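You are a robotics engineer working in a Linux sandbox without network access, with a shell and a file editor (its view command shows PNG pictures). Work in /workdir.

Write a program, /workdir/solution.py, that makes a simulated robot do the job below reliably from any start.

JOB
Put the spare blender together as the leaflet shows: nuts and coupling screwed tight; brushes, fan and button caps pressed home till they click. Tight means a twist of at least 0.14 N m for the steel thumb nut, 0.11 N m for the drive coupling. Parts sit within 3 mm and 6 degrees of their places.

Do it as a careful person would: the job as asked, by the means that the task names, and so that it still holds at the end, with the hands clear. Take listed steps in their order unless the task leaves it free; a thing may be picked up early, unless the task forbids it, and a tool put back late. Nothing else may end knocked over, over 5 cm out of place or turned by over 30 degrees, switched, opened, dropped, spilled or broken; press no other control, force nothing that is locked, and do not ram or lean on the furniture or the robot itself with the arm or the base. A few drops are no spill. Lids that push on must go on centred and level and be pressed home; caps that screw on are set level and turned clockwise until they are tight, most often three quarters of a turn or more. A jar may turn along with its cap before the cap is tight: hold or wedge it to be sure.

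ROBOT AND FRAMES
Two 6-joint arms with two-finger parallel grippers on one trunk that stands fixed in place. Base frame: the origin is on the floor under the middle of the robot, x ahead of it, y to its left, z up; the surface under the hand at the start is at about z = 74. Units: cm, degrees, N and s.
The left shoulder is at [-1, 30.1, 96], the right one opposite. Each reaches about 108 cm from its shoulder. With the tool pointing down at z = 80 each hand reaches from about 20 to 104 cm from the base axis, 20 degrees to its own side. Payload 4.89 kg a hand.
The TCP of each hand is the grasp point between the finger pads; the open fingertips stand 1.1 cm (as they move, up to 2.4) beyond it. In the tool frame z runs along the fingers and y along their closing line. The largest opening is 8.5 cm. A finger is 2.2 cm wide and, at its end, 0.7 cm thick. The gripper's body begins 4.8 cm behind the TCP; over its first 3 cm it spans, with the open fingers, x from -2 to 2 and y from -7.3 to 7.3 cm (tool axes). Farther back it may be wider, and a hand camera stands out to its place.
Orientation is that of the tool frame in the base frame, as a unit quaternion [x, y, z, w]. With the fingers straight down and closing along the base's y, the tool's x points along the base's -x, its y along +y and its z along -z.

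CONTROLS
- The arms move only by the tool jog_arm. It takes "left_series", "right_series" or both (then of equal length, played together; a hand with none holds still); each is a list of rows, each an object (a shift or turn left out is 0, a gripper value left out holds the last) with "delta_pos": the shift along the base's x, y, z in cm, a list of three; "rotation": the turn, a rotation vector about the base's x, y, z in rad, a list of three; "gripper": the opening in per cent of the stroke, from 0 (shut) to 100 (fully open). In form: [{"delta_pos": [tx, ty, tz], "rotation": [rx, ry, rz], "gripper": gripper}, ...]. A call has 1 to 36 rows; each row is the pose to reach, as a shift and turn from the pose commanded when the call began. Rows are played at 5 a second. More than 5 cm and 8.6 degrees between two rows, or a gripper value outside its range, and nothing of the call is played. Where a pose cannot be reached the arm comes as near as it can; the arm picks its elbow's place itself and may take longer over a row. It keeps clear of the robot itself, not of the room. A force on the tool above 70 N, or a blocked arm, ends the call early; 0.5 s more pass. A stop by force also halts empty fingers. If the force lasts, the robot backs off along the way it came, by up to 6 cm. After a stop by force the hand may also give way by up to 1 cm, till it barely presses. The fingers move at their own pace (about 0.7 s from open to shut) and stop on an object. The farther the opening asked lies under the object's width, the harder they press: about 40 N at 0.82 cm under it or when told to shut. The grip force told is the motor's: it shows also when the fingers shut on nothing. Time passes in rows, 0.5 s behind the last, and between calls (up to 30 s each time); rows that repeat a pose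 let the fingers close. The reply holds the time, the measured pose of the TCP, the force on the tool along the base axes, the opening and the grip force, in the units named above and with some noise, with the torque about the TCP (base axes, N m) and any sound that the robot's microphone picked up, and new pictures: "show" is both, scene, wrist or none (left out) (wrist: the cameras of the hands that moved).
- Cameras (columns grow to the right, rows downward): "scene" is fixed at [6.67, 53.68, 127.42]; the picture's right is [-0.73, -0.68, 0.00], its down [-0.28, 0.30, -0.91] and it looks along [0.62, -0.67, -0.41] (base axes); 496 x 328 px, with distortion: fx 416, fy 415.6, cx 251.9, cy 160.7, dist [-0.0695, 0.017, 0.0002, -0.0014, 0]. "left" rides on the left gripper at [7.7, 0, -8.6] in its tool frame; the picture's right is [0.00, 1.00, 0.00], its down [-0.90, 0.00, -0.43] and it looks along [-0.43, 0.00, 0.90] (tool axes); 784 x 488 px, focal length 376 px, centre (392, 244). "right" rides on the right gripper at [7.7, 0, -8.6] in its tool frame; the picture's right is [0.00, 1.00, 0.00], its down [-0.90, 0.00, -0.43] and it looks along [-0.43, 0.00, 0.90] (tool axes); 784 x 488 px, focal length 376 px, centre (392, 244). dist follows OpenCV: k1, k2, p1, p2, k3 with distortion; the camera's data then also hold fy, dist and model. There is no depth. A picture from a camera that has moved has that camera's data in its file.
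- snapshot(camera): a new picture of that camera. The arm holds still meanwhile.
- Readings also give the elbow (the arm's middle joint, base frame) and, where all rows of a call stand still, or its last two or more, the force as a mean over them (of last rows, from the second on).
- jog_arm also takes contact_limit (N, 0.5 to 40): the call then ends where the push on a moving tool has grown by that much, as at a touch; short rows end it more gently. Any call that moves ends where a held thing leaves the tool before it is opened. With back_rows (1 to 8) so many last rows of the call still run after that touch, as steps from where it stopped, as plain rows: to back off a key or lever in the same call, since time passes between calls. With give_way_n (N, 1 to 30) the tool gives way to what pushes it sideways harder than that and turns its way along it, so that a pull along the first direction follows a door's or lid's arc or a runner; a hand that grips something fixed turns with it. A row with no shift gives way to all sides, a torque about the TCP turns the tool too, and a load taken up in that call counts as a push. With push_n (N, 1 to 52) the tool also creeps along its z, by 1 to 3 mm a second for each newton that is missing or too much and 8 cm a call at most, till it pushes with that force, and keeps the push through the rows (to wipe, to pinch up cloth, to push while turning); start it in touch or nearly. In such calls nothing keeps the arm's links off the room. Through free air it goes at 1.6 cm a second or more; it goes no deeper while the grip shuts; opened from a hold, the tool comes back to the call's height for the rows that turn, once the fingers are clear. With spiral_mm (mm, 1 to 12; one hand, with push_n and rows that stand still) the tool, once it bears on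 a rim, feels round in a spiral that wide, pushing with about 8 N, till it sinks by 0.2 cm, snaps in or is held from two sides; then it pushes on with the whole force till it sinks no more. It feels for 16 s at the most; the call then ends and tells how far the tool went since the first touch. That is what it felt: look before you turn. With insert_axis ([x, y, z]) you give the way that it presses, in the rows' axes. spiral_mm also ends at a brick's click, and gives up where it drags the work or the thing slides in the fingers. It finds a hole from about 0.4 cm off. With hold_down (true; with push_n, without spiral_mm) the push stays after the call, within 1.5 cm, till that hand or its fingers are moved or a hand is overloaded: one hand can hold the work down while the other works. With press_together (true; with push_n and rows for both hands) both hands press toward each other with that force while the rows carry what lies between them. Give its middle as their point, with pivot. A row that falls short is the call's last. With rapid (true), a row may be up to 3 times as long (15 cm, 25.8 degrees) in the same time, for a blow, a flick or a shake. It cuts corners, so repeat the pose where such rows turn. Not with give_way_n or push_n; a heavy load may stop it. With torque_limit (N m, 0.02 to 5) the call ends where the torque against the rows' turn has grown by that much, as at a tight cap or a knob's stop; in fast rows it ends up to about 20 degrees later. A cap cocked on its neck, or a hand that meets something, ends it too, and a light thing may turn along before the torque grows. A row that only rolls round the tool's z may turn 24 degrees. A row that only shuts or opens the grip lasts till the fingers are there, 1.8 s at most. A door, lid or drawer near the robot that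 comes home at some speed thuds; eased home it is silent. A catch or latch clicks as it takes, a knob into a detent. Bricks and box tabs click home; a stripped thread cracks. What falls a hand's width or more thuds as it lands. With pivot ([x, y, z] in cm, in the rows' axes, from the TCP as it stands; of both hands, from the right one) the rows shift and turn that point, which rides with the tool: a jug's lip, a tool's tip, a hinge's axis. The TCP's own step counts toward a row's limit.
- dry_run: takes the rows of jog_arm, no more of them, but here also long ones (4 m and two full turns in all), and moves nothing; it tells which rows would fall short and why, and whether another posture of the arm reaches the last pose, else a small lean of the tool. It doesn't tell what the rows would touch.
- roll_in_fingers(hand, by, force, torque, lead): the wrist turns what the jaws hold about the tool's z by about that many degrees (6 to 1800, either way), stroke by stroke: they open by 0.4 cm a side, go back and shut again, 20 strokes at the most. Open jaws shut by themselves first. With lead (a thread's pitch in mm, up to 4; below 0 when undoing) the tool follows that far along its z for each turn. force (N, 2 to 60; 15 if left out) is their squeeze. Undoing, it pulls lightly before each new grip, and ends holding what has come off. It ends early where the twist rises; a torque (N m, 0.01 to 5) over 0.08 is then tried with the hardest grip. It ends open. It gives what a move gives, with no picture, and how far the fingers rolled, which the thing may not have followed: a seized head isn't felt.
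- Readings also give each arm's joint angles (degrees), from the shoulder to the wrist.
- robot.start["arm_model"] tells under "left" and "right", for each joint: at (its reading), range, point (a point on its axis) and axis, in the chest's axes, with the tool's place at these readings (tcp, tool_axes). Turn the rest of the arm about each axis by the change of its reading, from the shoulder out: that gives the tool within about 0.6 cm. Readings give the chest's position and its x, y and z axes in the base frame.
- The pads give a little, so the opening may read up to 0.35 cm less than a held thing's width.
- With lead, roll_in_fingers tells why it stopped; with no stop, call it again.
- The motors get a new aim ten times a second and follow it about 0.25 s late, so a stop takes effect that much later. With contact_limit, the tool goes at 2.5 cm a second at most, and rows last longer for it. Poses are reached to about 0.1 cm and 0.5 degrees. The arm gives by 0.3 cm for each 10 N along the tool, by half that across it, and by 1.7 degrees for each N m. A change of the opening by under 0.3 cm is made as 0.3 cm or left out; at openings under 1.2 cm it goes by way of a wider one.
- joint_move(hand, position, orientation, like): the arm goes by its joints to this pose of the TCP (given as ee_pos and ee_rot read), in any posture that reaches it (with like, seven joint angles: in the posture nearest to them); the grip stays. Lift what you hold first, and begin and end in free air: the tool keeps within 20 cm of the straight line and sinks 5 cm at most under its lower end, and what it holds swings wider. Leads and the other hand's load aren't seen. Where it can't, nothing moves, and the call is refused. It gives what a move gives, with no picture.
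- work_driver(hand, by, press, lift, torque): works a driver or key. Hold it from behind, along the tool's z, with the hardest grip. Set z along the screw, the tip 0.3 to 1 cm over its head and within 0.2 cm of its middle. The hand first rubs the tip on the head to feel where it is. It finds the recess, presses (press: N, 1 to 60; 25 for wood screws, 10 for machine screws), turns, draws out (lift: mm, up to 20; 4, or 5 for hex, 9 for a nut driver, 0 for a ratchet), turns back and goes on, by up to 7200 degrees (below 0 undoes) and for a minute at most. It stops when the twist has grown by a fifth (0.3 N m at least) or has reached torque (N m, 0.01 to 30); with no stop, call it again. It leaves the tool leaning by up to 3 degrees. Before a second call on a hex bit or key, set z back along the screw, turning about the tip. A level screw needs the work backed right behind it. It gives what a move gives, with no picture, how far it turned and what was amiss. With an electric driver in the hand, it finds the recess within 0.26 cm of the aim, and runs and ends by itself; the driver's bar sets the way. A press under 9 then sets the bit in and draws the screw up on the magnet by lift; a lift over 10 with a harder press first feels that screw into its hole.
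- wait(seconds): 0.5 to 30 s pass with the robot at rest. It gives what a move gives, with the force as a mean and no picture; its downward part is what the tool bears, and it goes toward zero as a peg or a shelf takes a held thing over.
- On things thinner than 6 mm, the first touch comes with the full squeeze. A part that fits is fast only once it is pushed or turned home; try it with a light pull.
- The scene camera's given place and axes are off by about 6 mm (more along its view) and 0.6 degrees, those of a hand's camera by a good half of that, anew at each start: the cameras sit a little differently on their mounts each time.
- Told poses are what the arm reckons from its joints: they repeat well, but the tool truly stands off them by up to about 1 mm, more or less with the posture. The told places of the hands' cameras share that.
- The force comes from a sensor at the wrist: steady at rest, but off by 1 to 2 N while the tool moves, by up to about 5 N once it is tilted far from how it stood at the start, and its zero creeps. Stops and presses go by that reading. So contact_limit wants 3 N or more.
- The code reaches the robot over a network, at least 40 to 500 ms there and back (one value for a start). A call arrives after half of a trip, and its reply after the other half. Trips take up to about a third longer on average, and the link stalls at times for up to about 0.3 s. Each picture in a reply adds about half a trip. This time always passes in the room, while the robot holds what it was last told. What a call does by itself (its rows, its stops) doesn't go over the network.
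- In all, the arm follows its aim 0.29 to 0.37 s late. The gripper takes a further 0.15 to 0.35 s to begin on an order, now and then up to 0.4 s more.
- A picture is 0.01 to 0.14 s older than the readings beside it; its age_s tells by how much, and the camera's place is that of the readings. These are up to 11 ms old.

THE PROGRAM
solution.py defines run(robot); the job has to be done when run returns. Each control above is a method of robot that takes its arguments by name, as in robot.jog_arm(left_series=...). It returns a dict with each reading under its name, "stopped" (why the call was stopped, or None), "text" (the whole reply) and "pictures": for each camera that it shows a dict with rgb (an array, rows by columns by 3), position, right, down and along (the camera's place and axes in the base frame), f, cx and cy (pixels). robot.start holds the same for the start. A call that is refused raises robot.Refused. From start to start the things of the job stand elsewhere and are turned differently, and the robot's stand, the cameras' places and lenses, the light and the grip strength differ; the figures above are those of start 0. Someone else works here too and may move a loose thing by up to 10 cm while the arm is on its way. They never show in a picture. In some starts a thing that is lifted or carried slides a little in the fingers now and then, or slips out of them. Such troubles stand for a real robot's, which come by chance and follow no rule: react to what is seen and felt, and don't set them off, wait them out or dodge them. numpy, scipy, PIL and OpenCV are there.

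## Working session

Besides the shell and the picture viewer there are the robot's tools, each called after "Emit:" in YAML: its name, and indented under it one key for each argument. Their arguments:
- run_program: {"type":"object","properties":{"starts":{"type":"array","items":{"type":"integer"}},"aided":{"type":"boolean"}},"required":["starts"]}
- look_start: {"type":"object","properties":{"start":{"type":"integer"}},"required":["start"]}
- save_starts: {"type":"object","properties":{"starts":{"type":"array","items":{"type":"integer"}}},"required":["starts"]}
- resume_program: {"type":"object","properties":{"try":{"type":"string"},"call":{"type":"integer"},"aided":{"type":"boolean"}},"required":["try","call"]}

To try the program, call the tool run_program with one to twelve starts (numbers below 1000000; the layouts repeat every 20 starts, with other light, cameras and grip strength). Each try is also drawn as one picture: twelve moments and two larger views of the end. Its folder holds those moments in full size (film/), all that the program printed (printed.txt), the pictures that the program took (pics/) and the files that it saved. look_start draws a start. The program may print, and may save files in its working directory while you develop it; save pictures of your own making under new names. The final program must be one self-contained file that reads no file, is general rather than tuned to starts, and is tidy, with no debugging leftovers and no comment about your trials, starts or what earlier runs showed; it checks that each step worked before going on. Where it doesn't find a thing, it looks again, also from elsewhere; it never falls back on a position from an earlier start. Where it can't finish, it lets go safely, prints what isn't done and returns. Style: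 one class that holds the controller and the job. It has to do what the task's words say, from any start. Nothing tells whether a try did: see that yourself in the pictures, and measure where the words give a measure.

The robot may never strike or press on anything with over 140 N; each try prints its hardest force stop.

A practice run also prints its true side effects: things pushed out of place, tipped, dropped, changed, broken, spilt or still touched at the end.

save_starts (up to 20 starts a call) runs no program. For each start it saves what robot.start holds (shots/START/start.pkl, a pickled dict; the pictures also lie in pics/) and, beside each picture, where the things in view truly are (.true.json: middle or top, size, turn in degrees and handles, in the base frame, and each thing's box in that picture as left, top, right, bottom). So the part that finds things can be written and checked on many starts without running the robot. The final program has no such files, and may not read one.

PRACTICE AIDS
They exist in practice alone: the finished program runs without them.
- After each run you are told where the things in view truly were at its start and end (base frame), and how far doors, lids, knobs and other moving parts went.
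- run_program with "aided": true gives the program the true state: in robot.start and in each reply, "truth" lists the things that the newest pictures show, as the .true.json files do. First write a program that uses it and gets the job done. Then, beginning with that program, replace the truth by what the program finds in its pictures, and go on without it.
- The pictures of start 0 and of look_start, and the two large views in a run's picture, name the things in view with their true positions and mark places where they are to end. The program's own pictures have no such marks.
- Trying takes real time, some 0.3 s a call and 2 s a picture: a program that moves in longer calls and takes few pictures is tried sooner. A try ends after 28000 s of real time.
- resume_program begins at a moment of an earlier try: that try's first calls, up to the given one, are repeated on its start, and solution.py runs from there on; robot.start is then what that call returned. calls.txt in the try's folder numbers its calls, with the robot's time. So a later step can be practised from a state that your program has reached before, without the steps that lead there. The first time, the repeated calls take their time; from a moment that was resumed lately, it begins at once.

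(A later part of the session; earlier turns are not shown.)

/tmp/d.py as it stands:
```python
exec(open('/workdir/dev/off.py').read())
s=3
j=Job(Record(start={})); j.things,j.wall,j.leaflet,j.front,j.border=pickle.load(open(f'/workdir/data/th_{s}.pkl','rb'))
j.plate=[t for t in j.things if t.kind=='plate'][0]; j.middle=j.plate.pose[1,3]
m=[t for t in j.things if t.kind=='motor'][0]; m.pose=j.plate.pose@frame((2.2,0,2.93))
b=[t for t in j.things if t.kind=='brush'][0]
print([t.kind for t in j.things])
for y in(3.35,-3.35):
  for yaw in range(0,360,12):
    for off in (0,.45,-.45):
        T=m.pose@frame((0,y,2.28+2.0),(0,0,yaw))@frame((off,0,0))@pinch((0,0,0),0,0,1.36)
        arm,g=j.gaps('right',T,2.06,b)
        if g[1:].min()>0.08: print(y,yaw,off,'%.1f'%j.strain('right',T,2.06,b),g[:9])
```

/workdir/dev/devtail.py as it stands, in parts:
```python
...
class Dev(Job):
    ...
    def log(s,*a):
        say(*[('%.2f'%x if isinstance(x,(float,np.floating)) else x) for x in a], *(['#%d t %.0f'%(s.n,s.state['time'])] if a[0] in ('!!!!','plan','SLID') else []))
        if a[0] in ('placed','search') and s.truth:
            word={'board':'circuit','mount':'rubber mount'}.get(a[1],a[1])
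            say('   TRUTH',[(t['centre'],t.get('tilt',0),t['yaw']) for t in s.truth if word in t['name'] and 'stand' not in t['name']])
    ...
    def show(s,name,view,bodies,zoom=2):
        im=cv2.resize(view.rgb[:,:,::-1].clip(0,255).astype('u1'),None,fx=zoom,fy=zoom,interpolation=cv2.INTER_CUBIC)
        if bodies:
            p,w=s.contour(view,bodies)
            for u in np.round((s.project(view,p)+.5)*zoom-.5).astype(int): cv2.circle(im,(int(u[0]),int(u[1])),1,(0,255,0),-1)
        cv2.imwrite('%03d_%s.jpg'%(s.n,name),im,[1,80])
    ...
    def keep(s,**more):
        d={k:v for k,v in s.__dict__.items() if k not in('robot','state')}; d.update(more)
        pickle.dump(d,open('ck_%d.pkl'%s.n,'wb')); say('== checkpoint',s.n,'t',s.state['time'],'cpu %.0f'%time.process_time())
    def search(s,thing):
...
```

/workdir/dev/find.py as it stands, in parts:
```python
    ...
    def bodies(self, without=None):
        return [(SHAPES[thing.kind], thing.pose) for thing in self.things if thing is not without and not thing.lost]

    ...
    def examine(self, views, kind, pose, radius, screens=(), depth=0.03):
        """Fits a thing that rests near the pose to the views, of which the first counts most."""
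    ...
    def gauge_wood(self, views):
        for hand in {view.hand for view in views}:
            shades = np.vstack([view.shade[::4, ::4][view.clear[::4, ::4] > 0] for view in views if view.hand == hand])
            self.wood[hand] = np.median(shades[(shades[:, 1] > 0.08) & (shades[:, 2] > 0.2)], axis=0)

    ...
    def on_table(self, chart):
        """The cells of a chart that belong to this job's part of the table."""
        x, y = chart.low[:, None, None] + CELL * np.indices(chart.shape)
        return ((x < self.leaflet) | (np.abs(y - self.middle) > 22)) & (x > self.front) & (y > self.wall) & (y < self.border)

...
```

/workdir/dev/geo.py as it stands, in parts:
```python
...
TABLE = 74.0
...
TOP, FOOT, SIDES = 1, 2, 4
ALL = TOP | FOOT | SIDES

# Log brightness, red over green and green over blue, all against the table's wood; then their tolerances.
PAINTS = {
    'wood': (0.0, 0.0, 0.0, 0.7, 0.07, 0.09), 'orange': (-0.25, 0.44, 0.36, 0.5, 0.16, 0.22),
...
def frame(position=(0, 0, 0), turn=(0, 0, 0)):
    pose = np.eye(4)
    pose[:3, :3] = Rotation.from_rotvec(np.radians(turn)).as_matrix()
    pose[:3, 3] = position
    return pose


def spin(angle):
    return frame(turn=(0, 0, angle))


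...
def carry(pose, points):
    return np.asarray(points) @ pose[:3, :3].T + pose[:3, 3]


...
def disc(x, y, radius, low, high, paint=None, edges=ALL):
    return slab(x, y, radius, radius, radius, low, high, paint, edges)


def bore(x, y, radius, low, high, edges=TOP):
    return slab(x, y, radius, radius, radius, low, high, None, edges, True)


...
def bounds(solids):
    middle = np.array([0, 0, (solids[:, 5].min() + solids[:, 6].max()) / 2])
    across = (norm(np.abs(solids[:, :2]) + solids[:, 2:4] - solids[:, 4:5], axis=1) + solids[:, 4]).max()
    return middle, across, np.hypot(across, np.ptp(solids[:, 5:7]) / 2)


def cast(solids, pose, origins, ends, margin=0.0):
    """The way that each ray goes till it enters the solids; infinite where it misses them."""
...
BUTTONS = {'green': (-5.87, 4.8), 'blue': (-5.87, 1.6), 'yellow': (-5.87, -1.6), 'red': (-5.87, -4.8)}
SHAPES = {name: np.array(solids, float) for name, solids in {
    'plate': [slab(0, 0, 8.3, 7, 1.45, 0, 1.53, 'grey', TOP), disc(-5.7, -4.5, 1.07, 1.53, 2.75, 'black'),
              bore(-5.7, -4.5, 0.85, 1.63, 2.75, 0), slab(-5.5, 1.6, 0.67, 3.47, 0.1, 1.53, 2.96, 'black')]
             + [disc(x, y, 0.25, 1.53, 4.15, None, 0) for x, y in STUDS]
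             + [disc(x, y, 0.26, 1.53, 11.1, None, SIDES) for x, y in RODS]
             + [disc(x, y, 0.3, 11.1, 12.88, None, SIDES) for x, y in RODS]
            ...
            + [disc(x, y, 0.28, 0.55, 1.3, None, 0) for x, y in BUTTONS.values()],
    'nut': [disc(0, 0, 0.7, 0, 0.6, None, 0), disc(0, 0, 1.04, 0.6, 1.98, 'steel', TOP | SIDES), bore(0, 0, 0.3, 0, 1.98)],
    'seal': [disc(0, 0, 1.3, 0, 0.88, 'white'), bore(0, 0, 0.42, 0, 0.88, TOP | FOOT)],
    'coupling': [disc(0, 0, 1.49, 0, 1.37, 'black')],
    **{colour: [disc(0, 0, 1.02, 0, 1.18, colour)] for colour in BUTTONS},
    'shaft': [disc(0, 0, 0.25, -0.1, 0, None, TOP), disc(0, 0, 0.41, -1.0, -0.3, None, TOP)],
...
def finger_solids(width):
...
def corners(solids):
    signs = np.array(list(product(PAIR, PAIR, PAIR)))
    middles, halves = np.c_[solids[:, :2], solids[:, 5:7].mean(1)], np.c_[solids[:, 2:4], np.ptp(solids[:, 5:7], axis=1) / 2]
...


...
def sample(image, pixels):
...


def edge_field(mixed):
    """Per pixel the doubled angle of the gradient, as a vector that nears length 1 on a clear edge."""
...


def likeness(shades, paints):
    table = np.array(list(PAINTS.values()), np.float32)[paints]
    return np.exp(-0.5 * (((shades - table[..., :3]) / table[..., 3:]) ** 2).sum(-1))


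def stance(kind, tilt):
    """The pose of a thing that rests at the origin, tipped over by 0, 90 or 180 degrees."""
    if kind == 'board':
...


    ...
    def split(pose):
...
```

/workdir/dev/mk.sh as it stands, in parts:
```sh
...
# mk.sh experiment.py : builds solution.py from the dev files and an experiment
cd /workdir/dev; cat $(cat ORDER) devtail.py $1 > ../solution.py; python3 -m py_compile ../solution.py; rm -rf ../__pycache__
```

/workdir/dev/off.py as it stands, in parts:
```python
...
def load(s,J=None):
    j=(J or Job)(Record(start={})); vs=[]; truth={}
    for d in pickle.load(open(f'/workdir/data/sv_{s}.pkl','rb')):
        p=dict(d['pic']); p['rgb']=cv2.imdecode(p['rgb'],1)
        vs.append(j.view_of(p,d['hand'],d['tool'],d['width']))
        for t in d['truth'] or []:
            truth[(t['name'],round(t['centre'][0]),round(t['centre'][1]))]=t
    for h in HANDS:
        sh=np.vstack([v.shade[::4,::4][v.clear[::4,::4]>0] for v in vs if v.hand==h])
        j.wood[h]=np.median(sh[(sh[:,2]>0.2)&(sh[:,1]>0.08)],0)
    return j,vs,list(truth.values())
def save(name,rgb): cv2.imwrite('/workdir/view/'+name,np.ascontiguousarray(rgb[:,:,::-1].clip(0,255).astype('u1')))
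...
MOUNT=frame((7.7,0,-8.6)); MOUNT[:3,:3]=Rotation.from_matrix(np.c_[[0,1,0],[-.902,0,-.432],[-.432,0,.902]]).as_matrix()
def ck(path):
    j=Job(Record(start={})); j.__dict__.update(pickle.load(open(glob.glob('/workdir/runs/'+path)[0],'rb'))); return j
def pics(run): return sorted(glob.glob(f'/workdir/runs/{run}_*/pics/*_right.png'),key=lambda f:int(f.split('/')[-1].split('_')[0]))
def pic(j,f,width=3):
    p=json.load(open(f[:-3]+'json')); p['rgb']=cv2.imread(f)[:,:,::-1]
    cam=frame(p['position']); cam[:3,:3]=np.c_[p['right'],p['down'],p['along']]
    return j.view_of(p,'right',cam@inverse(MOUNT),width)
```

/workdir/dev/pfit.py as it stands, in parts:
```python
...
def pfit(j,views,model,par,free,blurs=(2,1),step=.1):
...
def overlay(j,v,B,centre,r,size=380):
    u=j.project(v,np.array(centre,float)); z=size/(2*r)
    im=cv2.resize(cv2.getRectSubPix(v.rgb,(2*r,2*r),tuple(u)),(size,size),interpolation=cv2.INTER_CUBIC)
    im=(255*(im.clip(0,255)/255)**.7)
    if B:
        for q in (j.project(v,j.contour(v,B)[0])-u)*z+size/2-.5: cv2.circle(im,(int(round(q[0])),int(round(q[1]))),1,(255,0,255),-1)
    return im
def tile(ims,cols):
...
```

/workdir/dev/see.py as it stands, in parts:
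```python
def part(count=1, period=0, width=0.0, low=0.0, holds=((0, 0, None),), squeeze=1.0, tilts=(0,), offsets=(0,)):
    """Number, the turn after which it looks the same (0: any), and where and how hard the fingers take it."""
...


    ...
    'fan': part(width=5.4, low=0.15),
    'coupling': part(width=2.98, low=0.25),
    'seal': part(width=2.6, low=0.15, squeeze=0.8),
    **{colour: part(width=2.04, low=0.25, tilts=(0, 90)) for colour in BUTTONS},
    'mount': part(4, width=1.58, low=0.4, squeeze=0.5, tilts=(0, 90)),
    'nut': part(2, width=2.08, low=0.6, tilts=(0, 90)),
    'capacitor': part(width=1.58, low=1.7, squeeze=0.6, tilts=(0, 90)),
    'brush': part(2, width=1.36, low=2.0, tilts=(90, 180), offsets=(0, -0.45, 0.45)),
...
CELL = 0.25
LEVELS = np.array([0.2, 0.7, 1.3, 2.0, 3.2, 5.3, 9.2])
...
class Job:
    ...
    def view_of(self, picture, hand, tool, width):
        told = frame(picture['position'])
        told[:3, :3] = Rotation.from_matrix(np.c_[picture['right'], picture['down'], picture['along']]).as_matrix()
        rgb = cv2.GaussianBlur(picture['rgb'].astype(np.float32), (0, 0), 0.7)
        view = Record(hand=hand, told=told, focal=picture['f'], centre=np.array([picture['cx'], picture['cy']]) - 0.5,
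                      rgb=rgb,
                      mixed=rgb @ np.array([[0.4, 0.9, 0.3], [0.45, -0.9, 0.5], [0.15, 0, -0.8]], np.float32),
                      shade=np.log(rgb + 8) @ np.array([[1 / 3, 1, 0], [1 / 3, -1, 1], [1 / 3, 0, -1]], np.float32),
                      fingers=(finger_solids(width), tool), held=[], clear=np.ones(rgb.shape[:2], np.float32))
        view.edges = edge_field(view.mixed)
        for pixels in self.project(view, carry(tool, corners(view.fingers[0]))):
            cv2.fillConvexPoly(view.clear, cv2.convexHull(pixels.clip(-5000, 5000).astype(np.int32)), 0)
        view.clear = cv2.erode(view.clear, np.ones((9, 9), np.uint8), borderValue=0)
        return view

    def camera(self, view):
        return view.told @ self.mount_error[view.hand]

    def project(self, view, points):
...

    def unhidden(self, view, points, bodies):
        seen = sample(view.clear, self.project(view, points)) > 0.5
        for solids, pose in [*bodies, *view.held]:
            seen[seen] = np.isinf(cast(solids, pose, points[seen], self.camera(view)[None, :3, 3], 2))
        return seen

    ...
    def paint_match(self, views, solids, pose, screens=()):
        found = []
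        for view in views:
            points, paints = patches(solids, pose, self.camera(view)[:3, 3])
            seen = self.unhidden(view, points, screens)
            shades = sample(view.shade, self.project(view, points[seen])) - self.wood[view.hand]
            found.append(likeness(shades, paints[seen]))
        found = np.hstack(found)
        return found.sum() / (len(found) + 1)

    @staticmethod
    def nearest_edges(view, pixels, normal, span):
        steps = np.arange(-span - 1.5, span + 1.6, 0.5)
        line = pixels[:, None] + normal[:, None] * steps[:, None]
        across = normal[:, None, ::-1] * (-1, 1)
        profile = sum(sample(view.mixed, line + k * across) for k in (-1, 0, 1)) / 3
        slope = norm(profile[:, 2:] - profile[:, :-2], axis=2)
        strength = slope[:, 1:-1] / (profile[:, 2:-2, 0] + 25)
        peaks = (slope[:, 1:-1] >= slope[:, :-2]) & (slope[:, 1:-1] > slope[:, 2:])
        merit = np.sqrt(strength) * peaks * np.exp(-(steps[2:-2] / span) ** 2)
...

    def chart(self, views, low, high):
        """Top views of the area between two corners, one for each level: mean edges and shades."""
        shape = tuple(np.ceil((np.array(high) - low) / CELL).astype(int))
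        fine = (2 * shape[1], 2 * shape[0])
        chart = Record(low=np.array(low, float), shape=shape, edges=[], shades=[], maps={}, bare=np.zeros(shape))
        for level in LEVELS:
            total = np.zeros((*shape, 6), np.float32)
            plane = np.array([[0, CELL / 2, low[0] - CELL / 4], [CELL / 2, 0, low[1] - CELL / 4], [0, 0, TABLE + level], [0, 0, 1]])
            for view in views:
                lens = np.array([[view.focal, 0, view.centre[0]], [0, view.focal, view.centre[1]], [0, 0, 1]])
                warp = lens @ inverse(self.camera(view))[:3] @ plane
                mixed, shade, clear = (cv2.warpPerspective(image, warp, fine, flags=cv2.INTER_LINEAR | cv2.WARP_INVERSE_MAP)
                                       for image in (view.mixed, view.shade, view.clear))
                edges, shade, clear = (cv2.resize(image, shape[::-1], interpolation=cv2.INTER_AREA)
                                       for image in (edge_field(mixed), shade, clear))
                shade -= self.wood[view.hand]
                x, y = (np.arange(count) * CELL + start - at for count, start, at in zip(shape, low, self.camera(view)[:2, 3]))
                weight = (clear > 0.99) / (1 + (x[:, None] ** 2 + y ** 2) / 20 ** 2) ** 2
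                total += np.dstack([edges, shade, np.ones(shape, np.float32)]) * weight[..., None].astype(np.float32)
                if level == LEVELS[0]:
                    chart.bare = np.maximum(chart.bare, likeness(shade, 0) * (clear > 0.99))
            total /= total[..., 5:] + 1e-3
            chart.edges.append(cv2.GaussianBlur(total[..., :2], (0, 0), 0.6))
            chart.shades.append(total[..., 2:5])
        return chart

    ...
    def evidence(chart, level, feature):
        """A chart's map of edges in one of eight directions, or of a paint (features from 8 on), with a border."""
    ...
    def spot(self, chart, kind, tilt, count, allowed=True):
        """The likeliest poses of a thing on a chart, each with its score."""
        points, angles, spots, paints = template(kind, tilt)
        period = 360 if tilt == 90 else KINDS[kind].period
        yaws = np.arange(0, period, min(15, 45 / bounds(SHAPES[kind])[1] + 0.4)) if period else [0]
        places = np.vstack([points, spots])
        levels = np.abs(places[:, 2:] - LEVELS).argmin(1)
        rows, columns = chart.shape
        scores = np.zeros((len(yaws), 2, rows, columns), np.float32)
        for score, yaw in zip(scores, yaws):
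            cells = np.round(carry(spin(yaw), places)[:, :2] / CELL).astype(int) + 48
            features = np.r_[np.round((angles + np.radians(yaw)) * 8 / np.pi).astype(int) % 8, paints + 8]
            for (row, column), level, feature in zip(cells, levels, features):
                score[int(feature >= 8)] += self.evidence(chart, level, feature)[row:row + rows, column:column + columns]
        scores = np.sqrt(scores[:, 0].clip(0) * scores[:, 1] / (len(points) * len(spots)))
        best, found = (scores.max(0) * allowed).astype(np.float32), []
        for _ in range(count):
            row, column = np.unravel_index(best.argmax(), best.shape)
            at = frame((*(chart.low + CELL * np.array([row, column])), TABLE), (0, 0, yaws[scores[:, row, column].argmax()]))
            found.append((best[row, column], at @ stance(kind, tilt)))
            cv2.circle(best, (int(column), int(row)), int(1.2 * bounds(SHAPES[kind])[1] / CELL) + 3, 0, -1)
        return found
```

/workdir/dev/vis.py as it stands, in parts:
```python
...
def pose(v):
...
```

```bash
cd /workdir/runs; for d in 020_*; do echo $d $(stat -c %y $d/solution.py | cut -c12-19) $(stat -c %y $d/ck_4[0-9].pkl | head -1| cut -c12-19) $(stat -c %y $d/log.txt | cut -c12-19) $(du -sh $d | cut -f1); done; df -h /workdir | tail -1; awk '/step 12 nut/,/step 17/' 020_start20/log.txt | grep -v "^seen\|^held\|^group\|^host\|^== \|grip #\|lifted\|touch$\|^plan" | cut -c1-170
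```

```text
020_start20 22:09:59 22:11:30 23:00:38 94M
020_start21 22:09:59 22:11:21 22:27:02 68M
020_start23 22:09:59 22:11:29 22:18:42 33M
020_start24 22:09:59 22:11:27 22:17:30 39M
/dev/vda        252G  2.5G   79G   3% /
#### step 12 nut
   down #465 p [-0.04  0.03 -0.1 ] F [-0.9  1.   5.7] T [-0.17, 0.13, 0.05] w 2.08 g 34.5
tip [0.06 0.06 0.11] match 0.57 74
   down #494 p [0.01 0.03 0.44] F [1.3 1.3 1.1] T [-0.16, 0.11, -0.03] w 1.97 g 31.2
   down #495 p [0.01 0.03 0.43] F [0.6 1.1 1.3] T [-0.17, 0.11, -0.03] w 1.97 g 31.2
   #497 roll_in_fingers fingers rolled: 1070.0 | strokes: 7
   roll #497 p [ 0.04 -0.03 -0.32] F [0.2 1.2 0.2] T [-0.18, 0.03, -0.04] w 3.05 g 0.1
   #504 roll_in_fingers fingers rolled: 900.0 | strokes: 6
   roll #504 p [-0.04  0.   -0.5 ] F [ 0.5  1.1 -0.1] T [-0.19, 0.07, -0.02] w 2.97 g 0.1
   #508 roll_in_fingers fingers rolled: 201.0 | strokes: 4 | stopped: the twist at the wrist rose to the torque asked for
   roll #508 p [-0.04 -0.02 -0.55] F [ 0.1  0.2 -0.4] T [-0.04, 0.02, -0.03] w 2.97 g 0.1
   #511 roll_in_fingers fingers rolled: 0.0 | strokes: 2 | stopped: the twist at the wrist rose to the torque asked for
   roll #511 p [ 0.04 -0.01 -0.44] F [ 0.8 -0.1 -0.7] T [0.0, 0.11, -0.02] w 2.97 g 0.0
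placed nut [-0.07 -0.04 -0.07] [-0.09 -0.58  0.  ] match [0.8  0.8  0.19] 110 paint 0.67
   TRUTH [([74.9, -51.2, 75.0], 0, 3.0), ([71.3, -27.5, 86.4], 0, -62.0)]
#### step 13 nut
   down #537 p [ 0.03  0.01 -0.02] F [-1.4  0.7  6.2] T [-0.1, -0.07, -0.07] w 2.08 g 37.3
tip [-0.15 -0.   -0.16] match 0.40 74
   down #566 p [-0.02  0.03  1.48] F [-0.8  0.9 -0.5] T [-0.13, -0.12, -0.02] w 1.92 g 30.1
   down #567 p [-0.02  0.03  1.48] F [-1.3  1.4  0.6] T [-0.18, -0.16, -0.02] w 1.92 g 30.7
   #568 jog_arm the right tool went since the first touch: [0.19, -0.03, -1.02] | stopped in row 3: it sank and bears again, or is held from two sides
   spiral #568 p [0.16 0.   0.46] F [-0.3  0.9  0.9] T [-0.18, 0.05, -0.03] w 1.92 g 30.1
   #570 roll_in_fingers fingers rolled: 1020.0 | strokes: 7
   roll #570 p [ 0.04  0.04 -0.26] F [-0.1 -0.1 -0.2] T [0.0, -0.02, -0.02] w 2.92 g 0.1
   #577 roll_in_fingers fingers rolled: 900.0 | strokes: 6
   roll #577 p [ 0.   -0.03 -0.47] F [0.1 1.2 0.3] T [-0.19, 0.02, -0.03] w 2.97 g 0.1
   #579 roll_in_fingers fingers rolled: 263.0 | strokes: 4 | stopped: the twist at the wrist rose to the torque asked for
   roll #579 p [-0.03  0.   -0.47] F [-0.2  0.9  0. ] T [-0.14, -0.02, -0.03] w 2.97 g 0.1
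   #586 roll_in_fingers fingers rolled: 0.0 | strokes: 2 | stopped: the twist at the wrist rose to the torque asked for
   roll #586 p [ 0.   -0.01 -0.41] F [-0.2  1.  -0.3] T [-0.14, -0.02, -0.02] w 2.97 g 0.0
placed nut [ 0.13  0.06 -0.06] [ 0.48 -0.29  0.  ] match [0.79 0.79 0.79] 114 paint 0.67
   TRUTH [([71.3, -16.5, 86.4], 0, 26.0), ([71.3, -27.5, 86.4], 0, -61.0)]
#### step 14 seal
tip [0.07 0.05 0.01] match 0.73 52
   down #613 p [0.02 0.02 1.75] F [0.  0.3 1.3] T [-0.03, 0.0, 0.01] w 2.24 g 18.1
   down #614 p [0.03 0.02 1.74] F [0.4 0.5 1.2] T [-0.08, 0.03, 0.0] w 2.24 g 17.5
   push 8 #615 p [0.03 0.02 1.73] F [-1.6  0.   8.5] T [-0.09, 0.02, 0.0] w 2.24 g 17.3
   push 16 #616 p [0.08 0.   1.41] F [-0.4  0.   9.5] T [-0.15, 0.07, 0.01] w 2.4 g 21.6
   push 26 #617 p [ 0.06 -0.02  0.61] F [-0.4  1.4 16.4] T [-0.14, 0.16, -0.02] w 2.4 g 24.1
   push 36 #618 p [ 0.07 -0.02 -0.05] F [-5.2  1.  31.7] T [-0.19, 0.15, 0.02] w 2.4 g 24.5
placed seal [0.04 0.01 0.07] [0.43 0.01 0.  ] match [0.87 0.87 0.87] 156 paint 0.39
   TRUTH [([76.2, -22.0, 85.8], 0, 159.0)]
#### step 15 coupling
tip [ 0.08  0.06 -0.1 ] match 0.53 52
   down #650 p [-0.01 -0.    0.62] F [ 0.7  0.9 -0.2] T [-0.14, 0.03, 0.0] w 3.0 g 37.6
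   down #651 p [-0.01  0.01  0.62] F [0.5 0.9 0.5] T [-0.15, 0.06, -0.01] w 3.0 g 37.5
   #653 roll_in_fingers fingers rolled: 1080.0 | strokes: 7
   roll #653 p [-0.02  0.02 -0.28] F [ 0.2  0.2 -0.7] T [-0.03, 0.04, -0.01] w 4.48 g 0.1
   #656 roll_in_fingers fingers rolled: 304.0 | strokes: 4 | stopped: the twist at the wrist rose to the torque asked for
   roll #656 p [ 0.02 -0.04 -0.45] F [ 0.8  0.2 -0.1] T [-0.05, 0.13, -0.01] w 4.51 g 0.1
   #663 roll_in_fingers fingers rolled: 1.0 | strokes: 2 | stopped: the twist at the wrist rose to the torque asked for
   roll #663 p [-0.01  0.01 -0.36] F [ 0.1  0.7 -0.7] T [-0.11, 0.03, -0.03] w 4.35 g 0.0
placed coupling [ 0.01 -0.06  0.09] [1.05 0.47 0.  ] match [0.33 0.34 0.34] 163 paint 0.72
   TRUTH [([76.1, -22.0, 87.3], 0, 36.0)]
#### step 16 green
   down #687 p [ 0.02 -0.05 -0.01] F [-0.8  1.   6.4] T [-0.13, 0.12, -0.01] w 2.08 g 35.1
   down #709 p [ 0.06  0.03 -0.03] F [-0.7  0.7  5.1] T [-0.11, -0.02, -0.01] w 2.08 g 35.1
   push 8 #710 p [ 0.05  0.02 -0.03] F [0.4 1.4 8.3] T [-0.09, -0.01, -0.01] w 2.08 g 35.2
   push 16 #711 p [ 0.07  0.02 -0.05] F [-1.3  0.9 16.6] T [-0.09, -0.01, -0.01] w 2.08 g 35.4
   #712 jog_arm heard: snap
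   push 26 #712 p [ 0.07  0.05 -0.12] F [-3.9  0.8 25.1] T [-0.1, 0.2, 0.0] w 2.08 g 35.6
placed green [-0.03  0.01 -0.03] [ 0.41 -0.9  -0.  ] match [0.89 0.89 0.49] 128 paint 0.77
   TRUTH []
#### step 17 blue
```

```bash
cd /workdir/runs/020_start20; for f in $(ls ck_*.pkl | sort -t_ -k2 -n); do echo -n "${f:3:-4}@$(stat -c %y $f | cut -c15-19) "; done; echo; awk '{print $4}' calls.txt | sort | uniq -c; grep -c . log.txt; grep "^####\|^== " log.txt | tr '\n' ' ' | sed 's/== checkpoint//g; s/#### step/\n/g; s/cpu [0-9]*//g' | cut -c1-70; nproc; uptime
```

```text
42@11:30 59@12:08 73@12:32 90@13:03 98@13:17 110@13:42 123@14:06 136@14:33 150@15:00 162@15:22 178@15:54 205@16:56 225@18:14 266@19:29 279@20:15 298@20:46 314@21:55 331@22:20 341@22:46 352@23:08 363@23:36 384@24:05 400@24:44 431@25:45 446@26:15 492@27:36 517@35:18 558@36:27 592@44:47 610@45:13 625@46:25 642@46:48 669@53:09 706@54:12 719@54:57 761@56:01 773@56:47 822@57:46 839@58:36 854@59:03 874@00:38 
    693 jog_arm
     11 roll_in_fingers
    171 snapshot
506
 42 t 60.6  
 0 mount  59 t 100.9   73 t 120.8  
 1 mount  90 t 151.6   98 t 164.0  
 2 mount  110 t 188.2   123 t 208.5  
 3 mount  136 t 232.4   150 t 253.5  
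 4 motor  162 t 274.2   178 t 297.3  
 5 brush  205 t 357.6   225 t 387.4  
 6 brush  266 t 464.1   279 t 484.1  
 7 fan  298 t 516.9   314 t 545.9  
 8 capacitor  331 t 574.6   341 t 589.8  
 9 board  352 t 612.9   363 t 629.9  
 10 housing  384 t 661.9   400 t 688.1  
 11 deck  431 t 754.7   446 t 778.5  
 12 nut  492 t 865.8   517 t 1069.7  
 13 nut  558 t 1143.9   592 t 1363.2  
 14 seal  610 t 1393.6   625 t 1416.9  
 15 coupling  642 t 1447.1   669 t 1600.1  
 16 green  706 t 1668.4   719 t 1688.4  
 17 blue  761 t 1764.2   773 t 1783.1  
 18 yellow  822 t 1869.5   839 t 1894.4  
 19 red  854 t 1920.4   874 t 1955.1  
2
 23:03:03 up 13:20,  0 users,  load average: 0.03, 0.01, 0.00
```

```bash
cd /workdir/dev
ls ../runs/019_start22/pics/*right.png | sort -t/ -k5 -n | tail -32 | xargs -n1 basename | tr '\n' ' '; python3 - <<'E'
exec(open('/workdir/dev/off.py').read())
j=ck('019_*/ck_504.pkl'); fs=pics('019'); ims=[]
for f in fs[-20:-10]:
    v=pic(j,f); ims.append(overlay(j,v,[],(37.2,-29,75),36,240))
save('m.jpg',tile(ims,5))
E
```

```text
601_right.png 603_right.png 605_right.png 607_right.png 609_right.png 611_right.png 613_right.png 615_right.png 623_right.png 631_right.png 633_right.png 640_right.png 644_right.png 646_right.png 648_right.png 650_right.png 652_right.png 654_right.png 656_right.png 658_right.png 661_right.png 663_right.png 677_right.png 679_right.png 681_right.png 683_right.png 685_right.png 687_right.png 689_right.png 691_right.png 693_right.png 695_right.png 
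```

View /workdir/view/m.jpg

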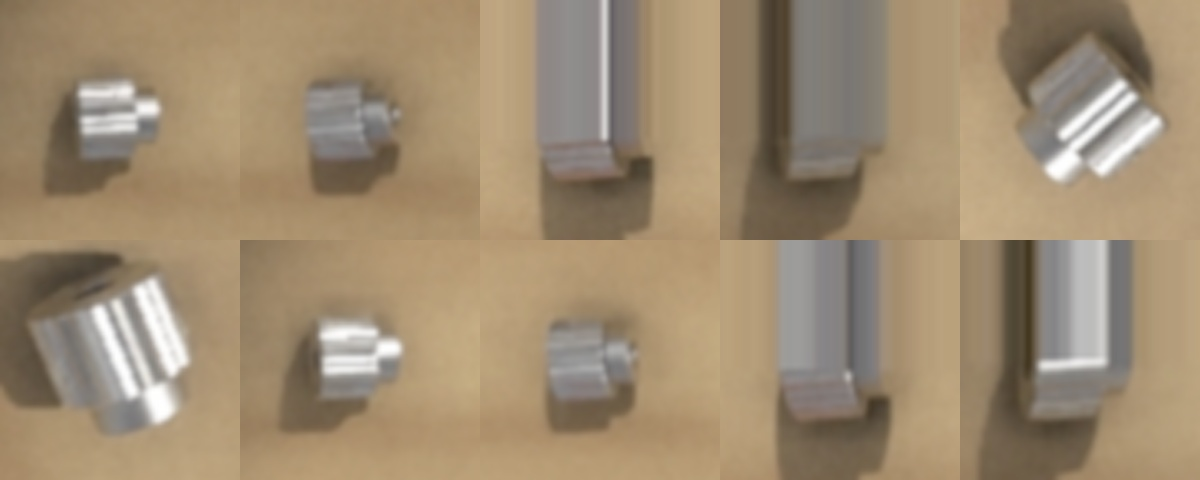

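```bash
cd /workdir/dev; python3 - <<'E'
exec(open('/workdir/dev/off.py').read())
j=ck('019_*/ck_504.pkl'); fs=pics('019')
vs=[pic(j,fs[-20+k],w) for k,w in ((0,8.5),(1,8.5),(4,3.5),(5,3.5))]
def model(p): return [(np.array([disc(0,0,p['rf'],p['z0'],p['z1'],None,FOOT|SIDES),disc(0,0,p['r'],p['z1'],2.0)]),frame((p['x'],p['y'],p['z']),(0,0,p['a']))@frame(turn=(0,90,0))@frame((0,0,-1)))]
par=dict(rf=.58,z0=0,z1=.55,r=1.04,x=37.2,y=-29,z=75.04,a=-90)
par=pfit(j,vs,model,par,'x y a',(3,2))
par=pfit(j,vs,model,par,'x y z a rf z0 z1 r',(1.5,.8))
save('m.jpg',tile([overlay(j,v,model(par),(37.2,-29,75),36,280) for v in vs],4))
E
```

```text
{'x': 37.22, 'y': -29.139, 'a': -86.542} -0.28
{'x': 37.219, 'y': -29.121, 'z': 75.054, 'a': -86.392, 'rf': 0.569, 'z0': -0.046, 'z1': 0.601, 'r': 0.959} -0.536
```

View /workdir/view/m.jpg

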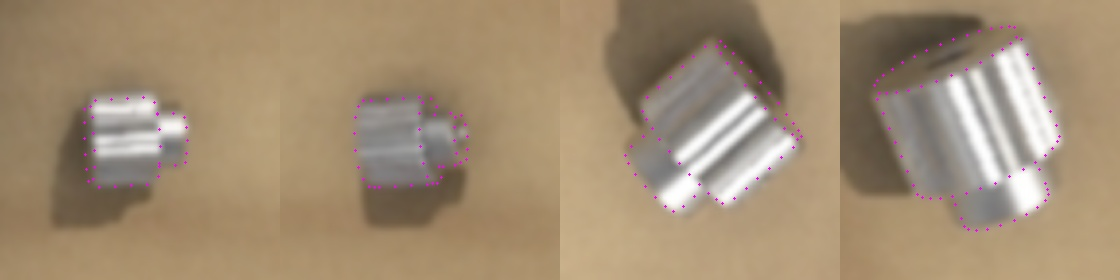

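```bash
cd /workdir/dev; python3 - <<'E'
s=open('geo.py').read()
s=s.replace("""    'nut': [disc(0, 0, 0.7, 0, 0.6, None, 0), disc(0, 0, 1.04, 0.6, 1.98, 'steel', TOP | SIDES), bore(0, 0, 0.3, 0, 1.98)],""",
"""    'nut': [disc(0, 0, 0.57, 0, 0.6, 'steel', FOOT | SIDES), disc(0, 0, 1.03, 0.6, 1.98, 'steel'),
            bore(0, 0, 0.3, 0, 1.98, TOP | FOOT)],""")
s=s.replace("""    **{colour: [disc(0, 0, 1.02, 0, 1.18, colour)] for colour in BUTTONS},""","""    **{colour: [disc(0, 0, 1.02, 0, 1.18, colour), bore(0, 0, 0.33, 0, 0.7, FOOT)] for colour in BUTTONS},""")
s=s.replace('''def likeness(shades, paints):''','''def shade_of(mixed):
    """Log brightness, red over green and green over blue."""
    return np.log((mixed @ UNMIX).clip(0) + 8) @ np.array([[1 / 3, 1, 0], [1 / 3, -1, 1], [1 / 3, 0, -1]], np.float32)


def likeness(shades, paints):''')
s=s.replace('''ALL = TOP | FOOT | SIDES
''','''ALL = TOP | FOOT | SIDES
MIX = np.array([[0.4, 0.9, 0.3], [0.45, -0.9, 0.5], [0.15, 0, -0.8]], np.float32)
UNMIX = inverse(MIX)
''')
open('geo.py','w').write(s)

s=open('see.py').read()
a=s.index("        rgb = cv2.GaussianBlur(picture"); b=s.index("    def camera(self")
s=s[:a]+'''        mixed = cv2.GaussianBlur(picture['rgb'].astype(np.float32), (0, 0), 0.7) @ MIX
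        view = Record(hand=hand, told=told, focal=picture['f'], centre=np.array([picture['cx'], picture['cy']]) - 0.5,
                      mixed=mixed, edges=edge_field(mixed), clear=np.full(mixed.shape[:2], 255, np.uint8), held=[])
        for pixels in self.project(view, carry(tool, corners(finger_solids(width)))):
            cv2.fillConvexPoly(view.clear, cv2.convexHull(pixels.clip(-5000, 5000).astype(np.int32)), 0)
        view.clear = cv2.erode(view.clear, np.ones((9, 9), np.uint8), borderValue=0)
        return view

'''+s[b:]
s=s.replace("sample(view.clear, self.project(view, points)) > 0.5","sample(view.clear, self.project(view, points)) > 127")
s=s.replace("shades = sample(view.shade, self.project(view, points[seen])) - self.wood[view.hand]","shades = shade_of(sample(view.mixed, self.project(view, points[seen]))) - self.wood[view.hand]")
a=s.index("    def chart(self"); b=s.index("    @staticmethod\n    def evidence")
s=s[:a]+'''    def chart(self, views, low, high, floor=TABLE):
        """Top views of the area between two corners, one for each level over the floor: mean edges and shades."""
        shape = tuple(np.ceil((np.array(high) - low) / CELL).astype(int))
        x, y = np.array(low, float)[:, None, None] + CELL * np.indices(shape)
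        chart = Record(low=np.array(low, float), shape=shape, x=x, y=y, floor=floor, edges=[], shades=[], maps={},
                       bare=np.zeros(shape))
        for level in LEVELS:
            total = np.zeros((*shape, 6), np.float32)
            plane = np.array([[0, CELL / 2, low[0] - CELL / 4], [CELL / 2, 0, low[1] - CELL / 4], [0, 0, floor + level], [0, 0, 1]])
            for view in views:
                lens = np.array([[view.focal, 0, view.centre[0]], [0, view.focal, view.centre[1]], [0, 0, 1]])
                mixed, clear = (cv2.warpPerspective(image, lens @ inverse(self.camera(view))[:3] @ plane, (2 * shape[1], 2 * shape[0]),
                                                    flags=cv2.INTER_LINEAR | cv2.WARP_INVERSE_MAP)
                                for image in (view.mixed, view.clear))
                edges, mixed, clear = (cv2.resize(image, shape[::-1], interpolation=cv2.INTER_AREA)
                                       for image in (edge_field(mixed), mixed, clear))
                shade, eye = shade_of(mixed) - self.wood[view.hand], self.camera(view)[:2, 3]
                weight = (clear > 252) / (1 + ((x - eye[0]) ** 2 + (y - eye[1]) ** 2) / 20 ** 2) ** 2
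                total += np.dstack([edges, shade, np.ones(shape, np.float32)]) * weight[..., None].astype(np.float32)
                if level == LEVELS[0]:
                    chart.bare = np.maximum(chart.bare, likeness(shade, 0) * (clear > 252))
            total /= total[..., 5:] + 1e-3
            chart.edges.append(cv2.GaussianBlur(total[..., :2], (0, 0), 0.6))
            chart.shades.append(total[..., 2:5])
        return chart

'''+s[b:]
a=s.index("        scores = np.zeros((len(yaws), 2")
s=s[:a]+'''        best, turns = np.zeros(chart.shape, np.float32), np.zeros(chart.shape)
        for yaw in yaws:
            cells = np.round(carry(spin(yaw), places)[:, :2] / CELL).astype(int) + 48
            features = np.r_[np.round((angles + np.radians(yaw)) * 8 / np.pi).astype(int) % 8, paints + 8]
            sums = np.zeros((2, rows, columns), np.float32)
            for (row, column), level, feature in zip(cells, levels, features):
                sums[int(feature >= 8)] += self.evidence(chart, level, feature)[row:row + rows, column:column + columns]
            score = np.sqrt(sums[0].clip(0) * sums[1] / (len(points) * len(spots))) * allowed
            turns[score > best] = yaw
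            np.maximum(best, score, best)
        found = []
        for _ in range(count):
            cell = np.unravel_index(best.argmax(), best.shape)
            found.append((best[cell], frame((chart.x[cell], chart.y[cell], chart.floor), (0, 0, turns[cell])) @ stance(kind, tilt)))
            best[np.hypot(chart.x - chart.x[cell], chart.y - chart.y[cell]) < 1.2 * bounds(SHAPES[kind])[1] + 0.7] = 0
        return found
'''
s=s.replace('''    @staticmethod
    def nearest_edges''','''    def overlap(self, views, kind, pose, screens):
        """How well the shape of a thing covers what is not bare table around it."""
        middle, _, size = bounds(SHAPES[kind])
        line = np.linspace(-size - 0.8, size + 0.8, 26)
        grid = np.array([cell for cell in product(line, line) if norm(cell) < size + 0.8])
        common = either = 0
        for view in views:
            eye = self.camera(view)[:3, 3]
            points = carry(pose, middle) + grid @ np.linalg.svd((carry(pose, middle) - eye)[None])[2][1:]
            points = points[self.unhidden(view, points, ())]
            for solids, place in screens:
                if norm(place[:2, 3] - pose[:2, 3]) < 25:
                    points = points[np.isinf(cast(solids, place, eye[None], 2 * points - eye))]
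            shades = shade_of(sample(view.mixed, self.project(view, points))) - self.wood[view.hand]
            foreign = np.clip(norm(shades[:, 1:] / (0.07, 0.09), axis=1) - 1.5, 0, 1)
            inside = np.isfinite(cast(SHAPES[kind], pose, eye[None], 2 * points - eye))
            common, either = common + (foreign * inside).sum(), either + np.maximum(foreign, inside).sum()
        return common / (either + 1)

    @staticmethod
    def nearest_edges''')
s=s.replace("'coupling': part(width=2.98, low=0.25),","'coupling': part(width=2.98, low=0.25, tilts=(0, 90, 180)),")
s=s.replace("part(width=2.04, low=0.25, tilts=(0, 90))","part(width=2.04, low=0.25, tilts=(0, 90, 180))")
s=s.replace("low=0.6, tilts=(0, 90))","low=0.6, tilts=(0, 90, 180))").replace("squeeze=0.6, tilts=(0, 90))","squeeze=0.6, tilts=(0, 90, 180))")
open('see.py','w').write(s)

s=open('find.py').read()
s=s.replace("shades = np.vstack([view.shade[::4, ::4][view.clear[::4, ::4] > 0] for view in views if view.hand == hand])","shades = shade_of(np.vstack([view.mixed[::4, ::4][view.clear[::4, ::4] > 0] for view in views if view.hand == hand]))")
s=s.replace("        x, y = chart.low[:, None, None] + CELL * np.indices(chart.shape)\n","        x, y = chart.x, chart.y\n")
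open('find.py','w').write(s)
s=open('devtail.py').read()
s=s.replace("view.rgb[:,:,::-1]","(view.mixed@UNMIX)[:,:,::-1]")
open('devtail.py','w').write(s)
s=open('pfit.py').read(); s=s.replace("cv2.getRectSubPix(v.rgb,","cv2.getRectSubPix(v.mixed@UNMIX,"); open('pfit.py','w').write(s)
s=open('off.py').read()
s=s.replace("sh=np.vstack([v.shade[::4,::4][v.clear[::4,::4]>0] for v in vs if v.hand==h])","sh=shade_of(np.vstack([v.mixed[::4,::4][v.clear[::4,::4]>0] for v in vs if v.hand==h]))")
s+='''def ck(path):
    j=Job(Record(start={})); j.__dict__.update(pickle.load(open(glob.glob('/workdir/runs/'+path)[0],'rb'))); return j
def vw(j,run,n):
    """view taken by call n of a run folder"""
    d=glob.glob('/workdir/runs/'+run)[0]; ns=sorted(int(f.split('_')[-1][:-4]) for f in glob.glob(d+'/v_*.pkl'))
    fs=sorted([f for f in glob.glob(d+'/pics/*.png') if not f.split('/')[-1].startswith('000')],key=lambda f:int(f.split('/')[-1].split('_')[0]))
    f=fs[ns.index(n)-len(ns)]; i=pickle.load(open(d+'/v_%03d.pkl'%n,'rb'))
    p=json.load(open(f[:-3]+'json')); p['rgb']=cv2.imread(f)[:,:,::-1]
    v=j.view_of(p,i['hand'],i['tool'],i['width']); assert norm(v.told-i['told'])<.05; v.held=i['held']; v.tool=i['tool']; v.truth=i['truth']; return v
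'''
open('off.py','w').write(s)
E
cat > /tmp/c.py <<'E'
exec(open('/workdir/dev/off.py').read())
j=ck('019_*/ck_504.pkl'); fs=pics('019')
for sel in (((0,8.5),(1,8.5)),((5,3.5),(4,3.5))):
    vs=[pic(j,fs[-20+k],w) for k,w in sel]; R=[]; t0=time.time()
    for tilt in (0,90,180):
        for yaw in range(0,360,20) if tilt==90 else [0]:
            s=j.examine(vs,'nut',frame((37.5,-29.3,74),(0,0,yaw))@stance('nut',tilt),1.2,[],.1)
            R.append((s.match,s.paint,j.overlap(vs,'nut',s.pose,j.bodies()),tilt,np.degrees(np.arctan2(s.pose[1,2],s.pose[0,2])),*carry(s.pose,(0,0,1))))
    R=np.array(R); print(R[np.argsort(-R[:,0]*R[:,2])][:6],R[[0,-1]],time.time()-t0)
E
python3 /tmp/c.py
```

```text
[[   0.5     0.47    0.88   90.    -86.86   37.16  -29.11   74.97]
 [   0.5     0.48    0.88   90.    -88.11   37.16  -29.12   74.98]
 [   0.32    0.42    0.73    0.    -64.29   36.89  -29.08   74.96]
 [   0.33    0.43    0.68   90.   -166.97   37.46  -29.5    75.01]
 [   0.31    0.42    0.65   90.      7.89   37.32  -29.17   75.15]
 [   0.28    0.42    0.61   90.    160.13   37.68  -29.56   75.06]] [[  0.32   0.42   0.73   0.   -64.29  36.89 -29.08  74.96]
 [  0.16   0.4    0.64 180.   -12.55  37.06 -29.52  75.02]] 0.6982419490814209
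[[   0.57    0.32    0.8    90.    -88.21   37.27  -29.12   75.  ]
 [   0.57    0.33    0.8    90.    -88.34   37.27  -29.12   75.  ]
 [   0.52    0.28    0.61   90.     93.11   37.23  -29.7    74.95]
 [   0.42    0.33    0.72   90.      8.18   37.27  -29.01   75.04]
 [   0.4     0.32    0.72   90.      9.11   37.27  -29.04   75.04]
 [   0.39    0.33    0.6    90.   -178.54   37.69  -28.97   74.91]] [[  0.24   0.25   0.5    0.   -90.6   37.28 -29.75  74.97]
 [  0.25   0.27   0.55 180.    50.7   37.32 -29.52  74.95]] 1.084731101989746
```

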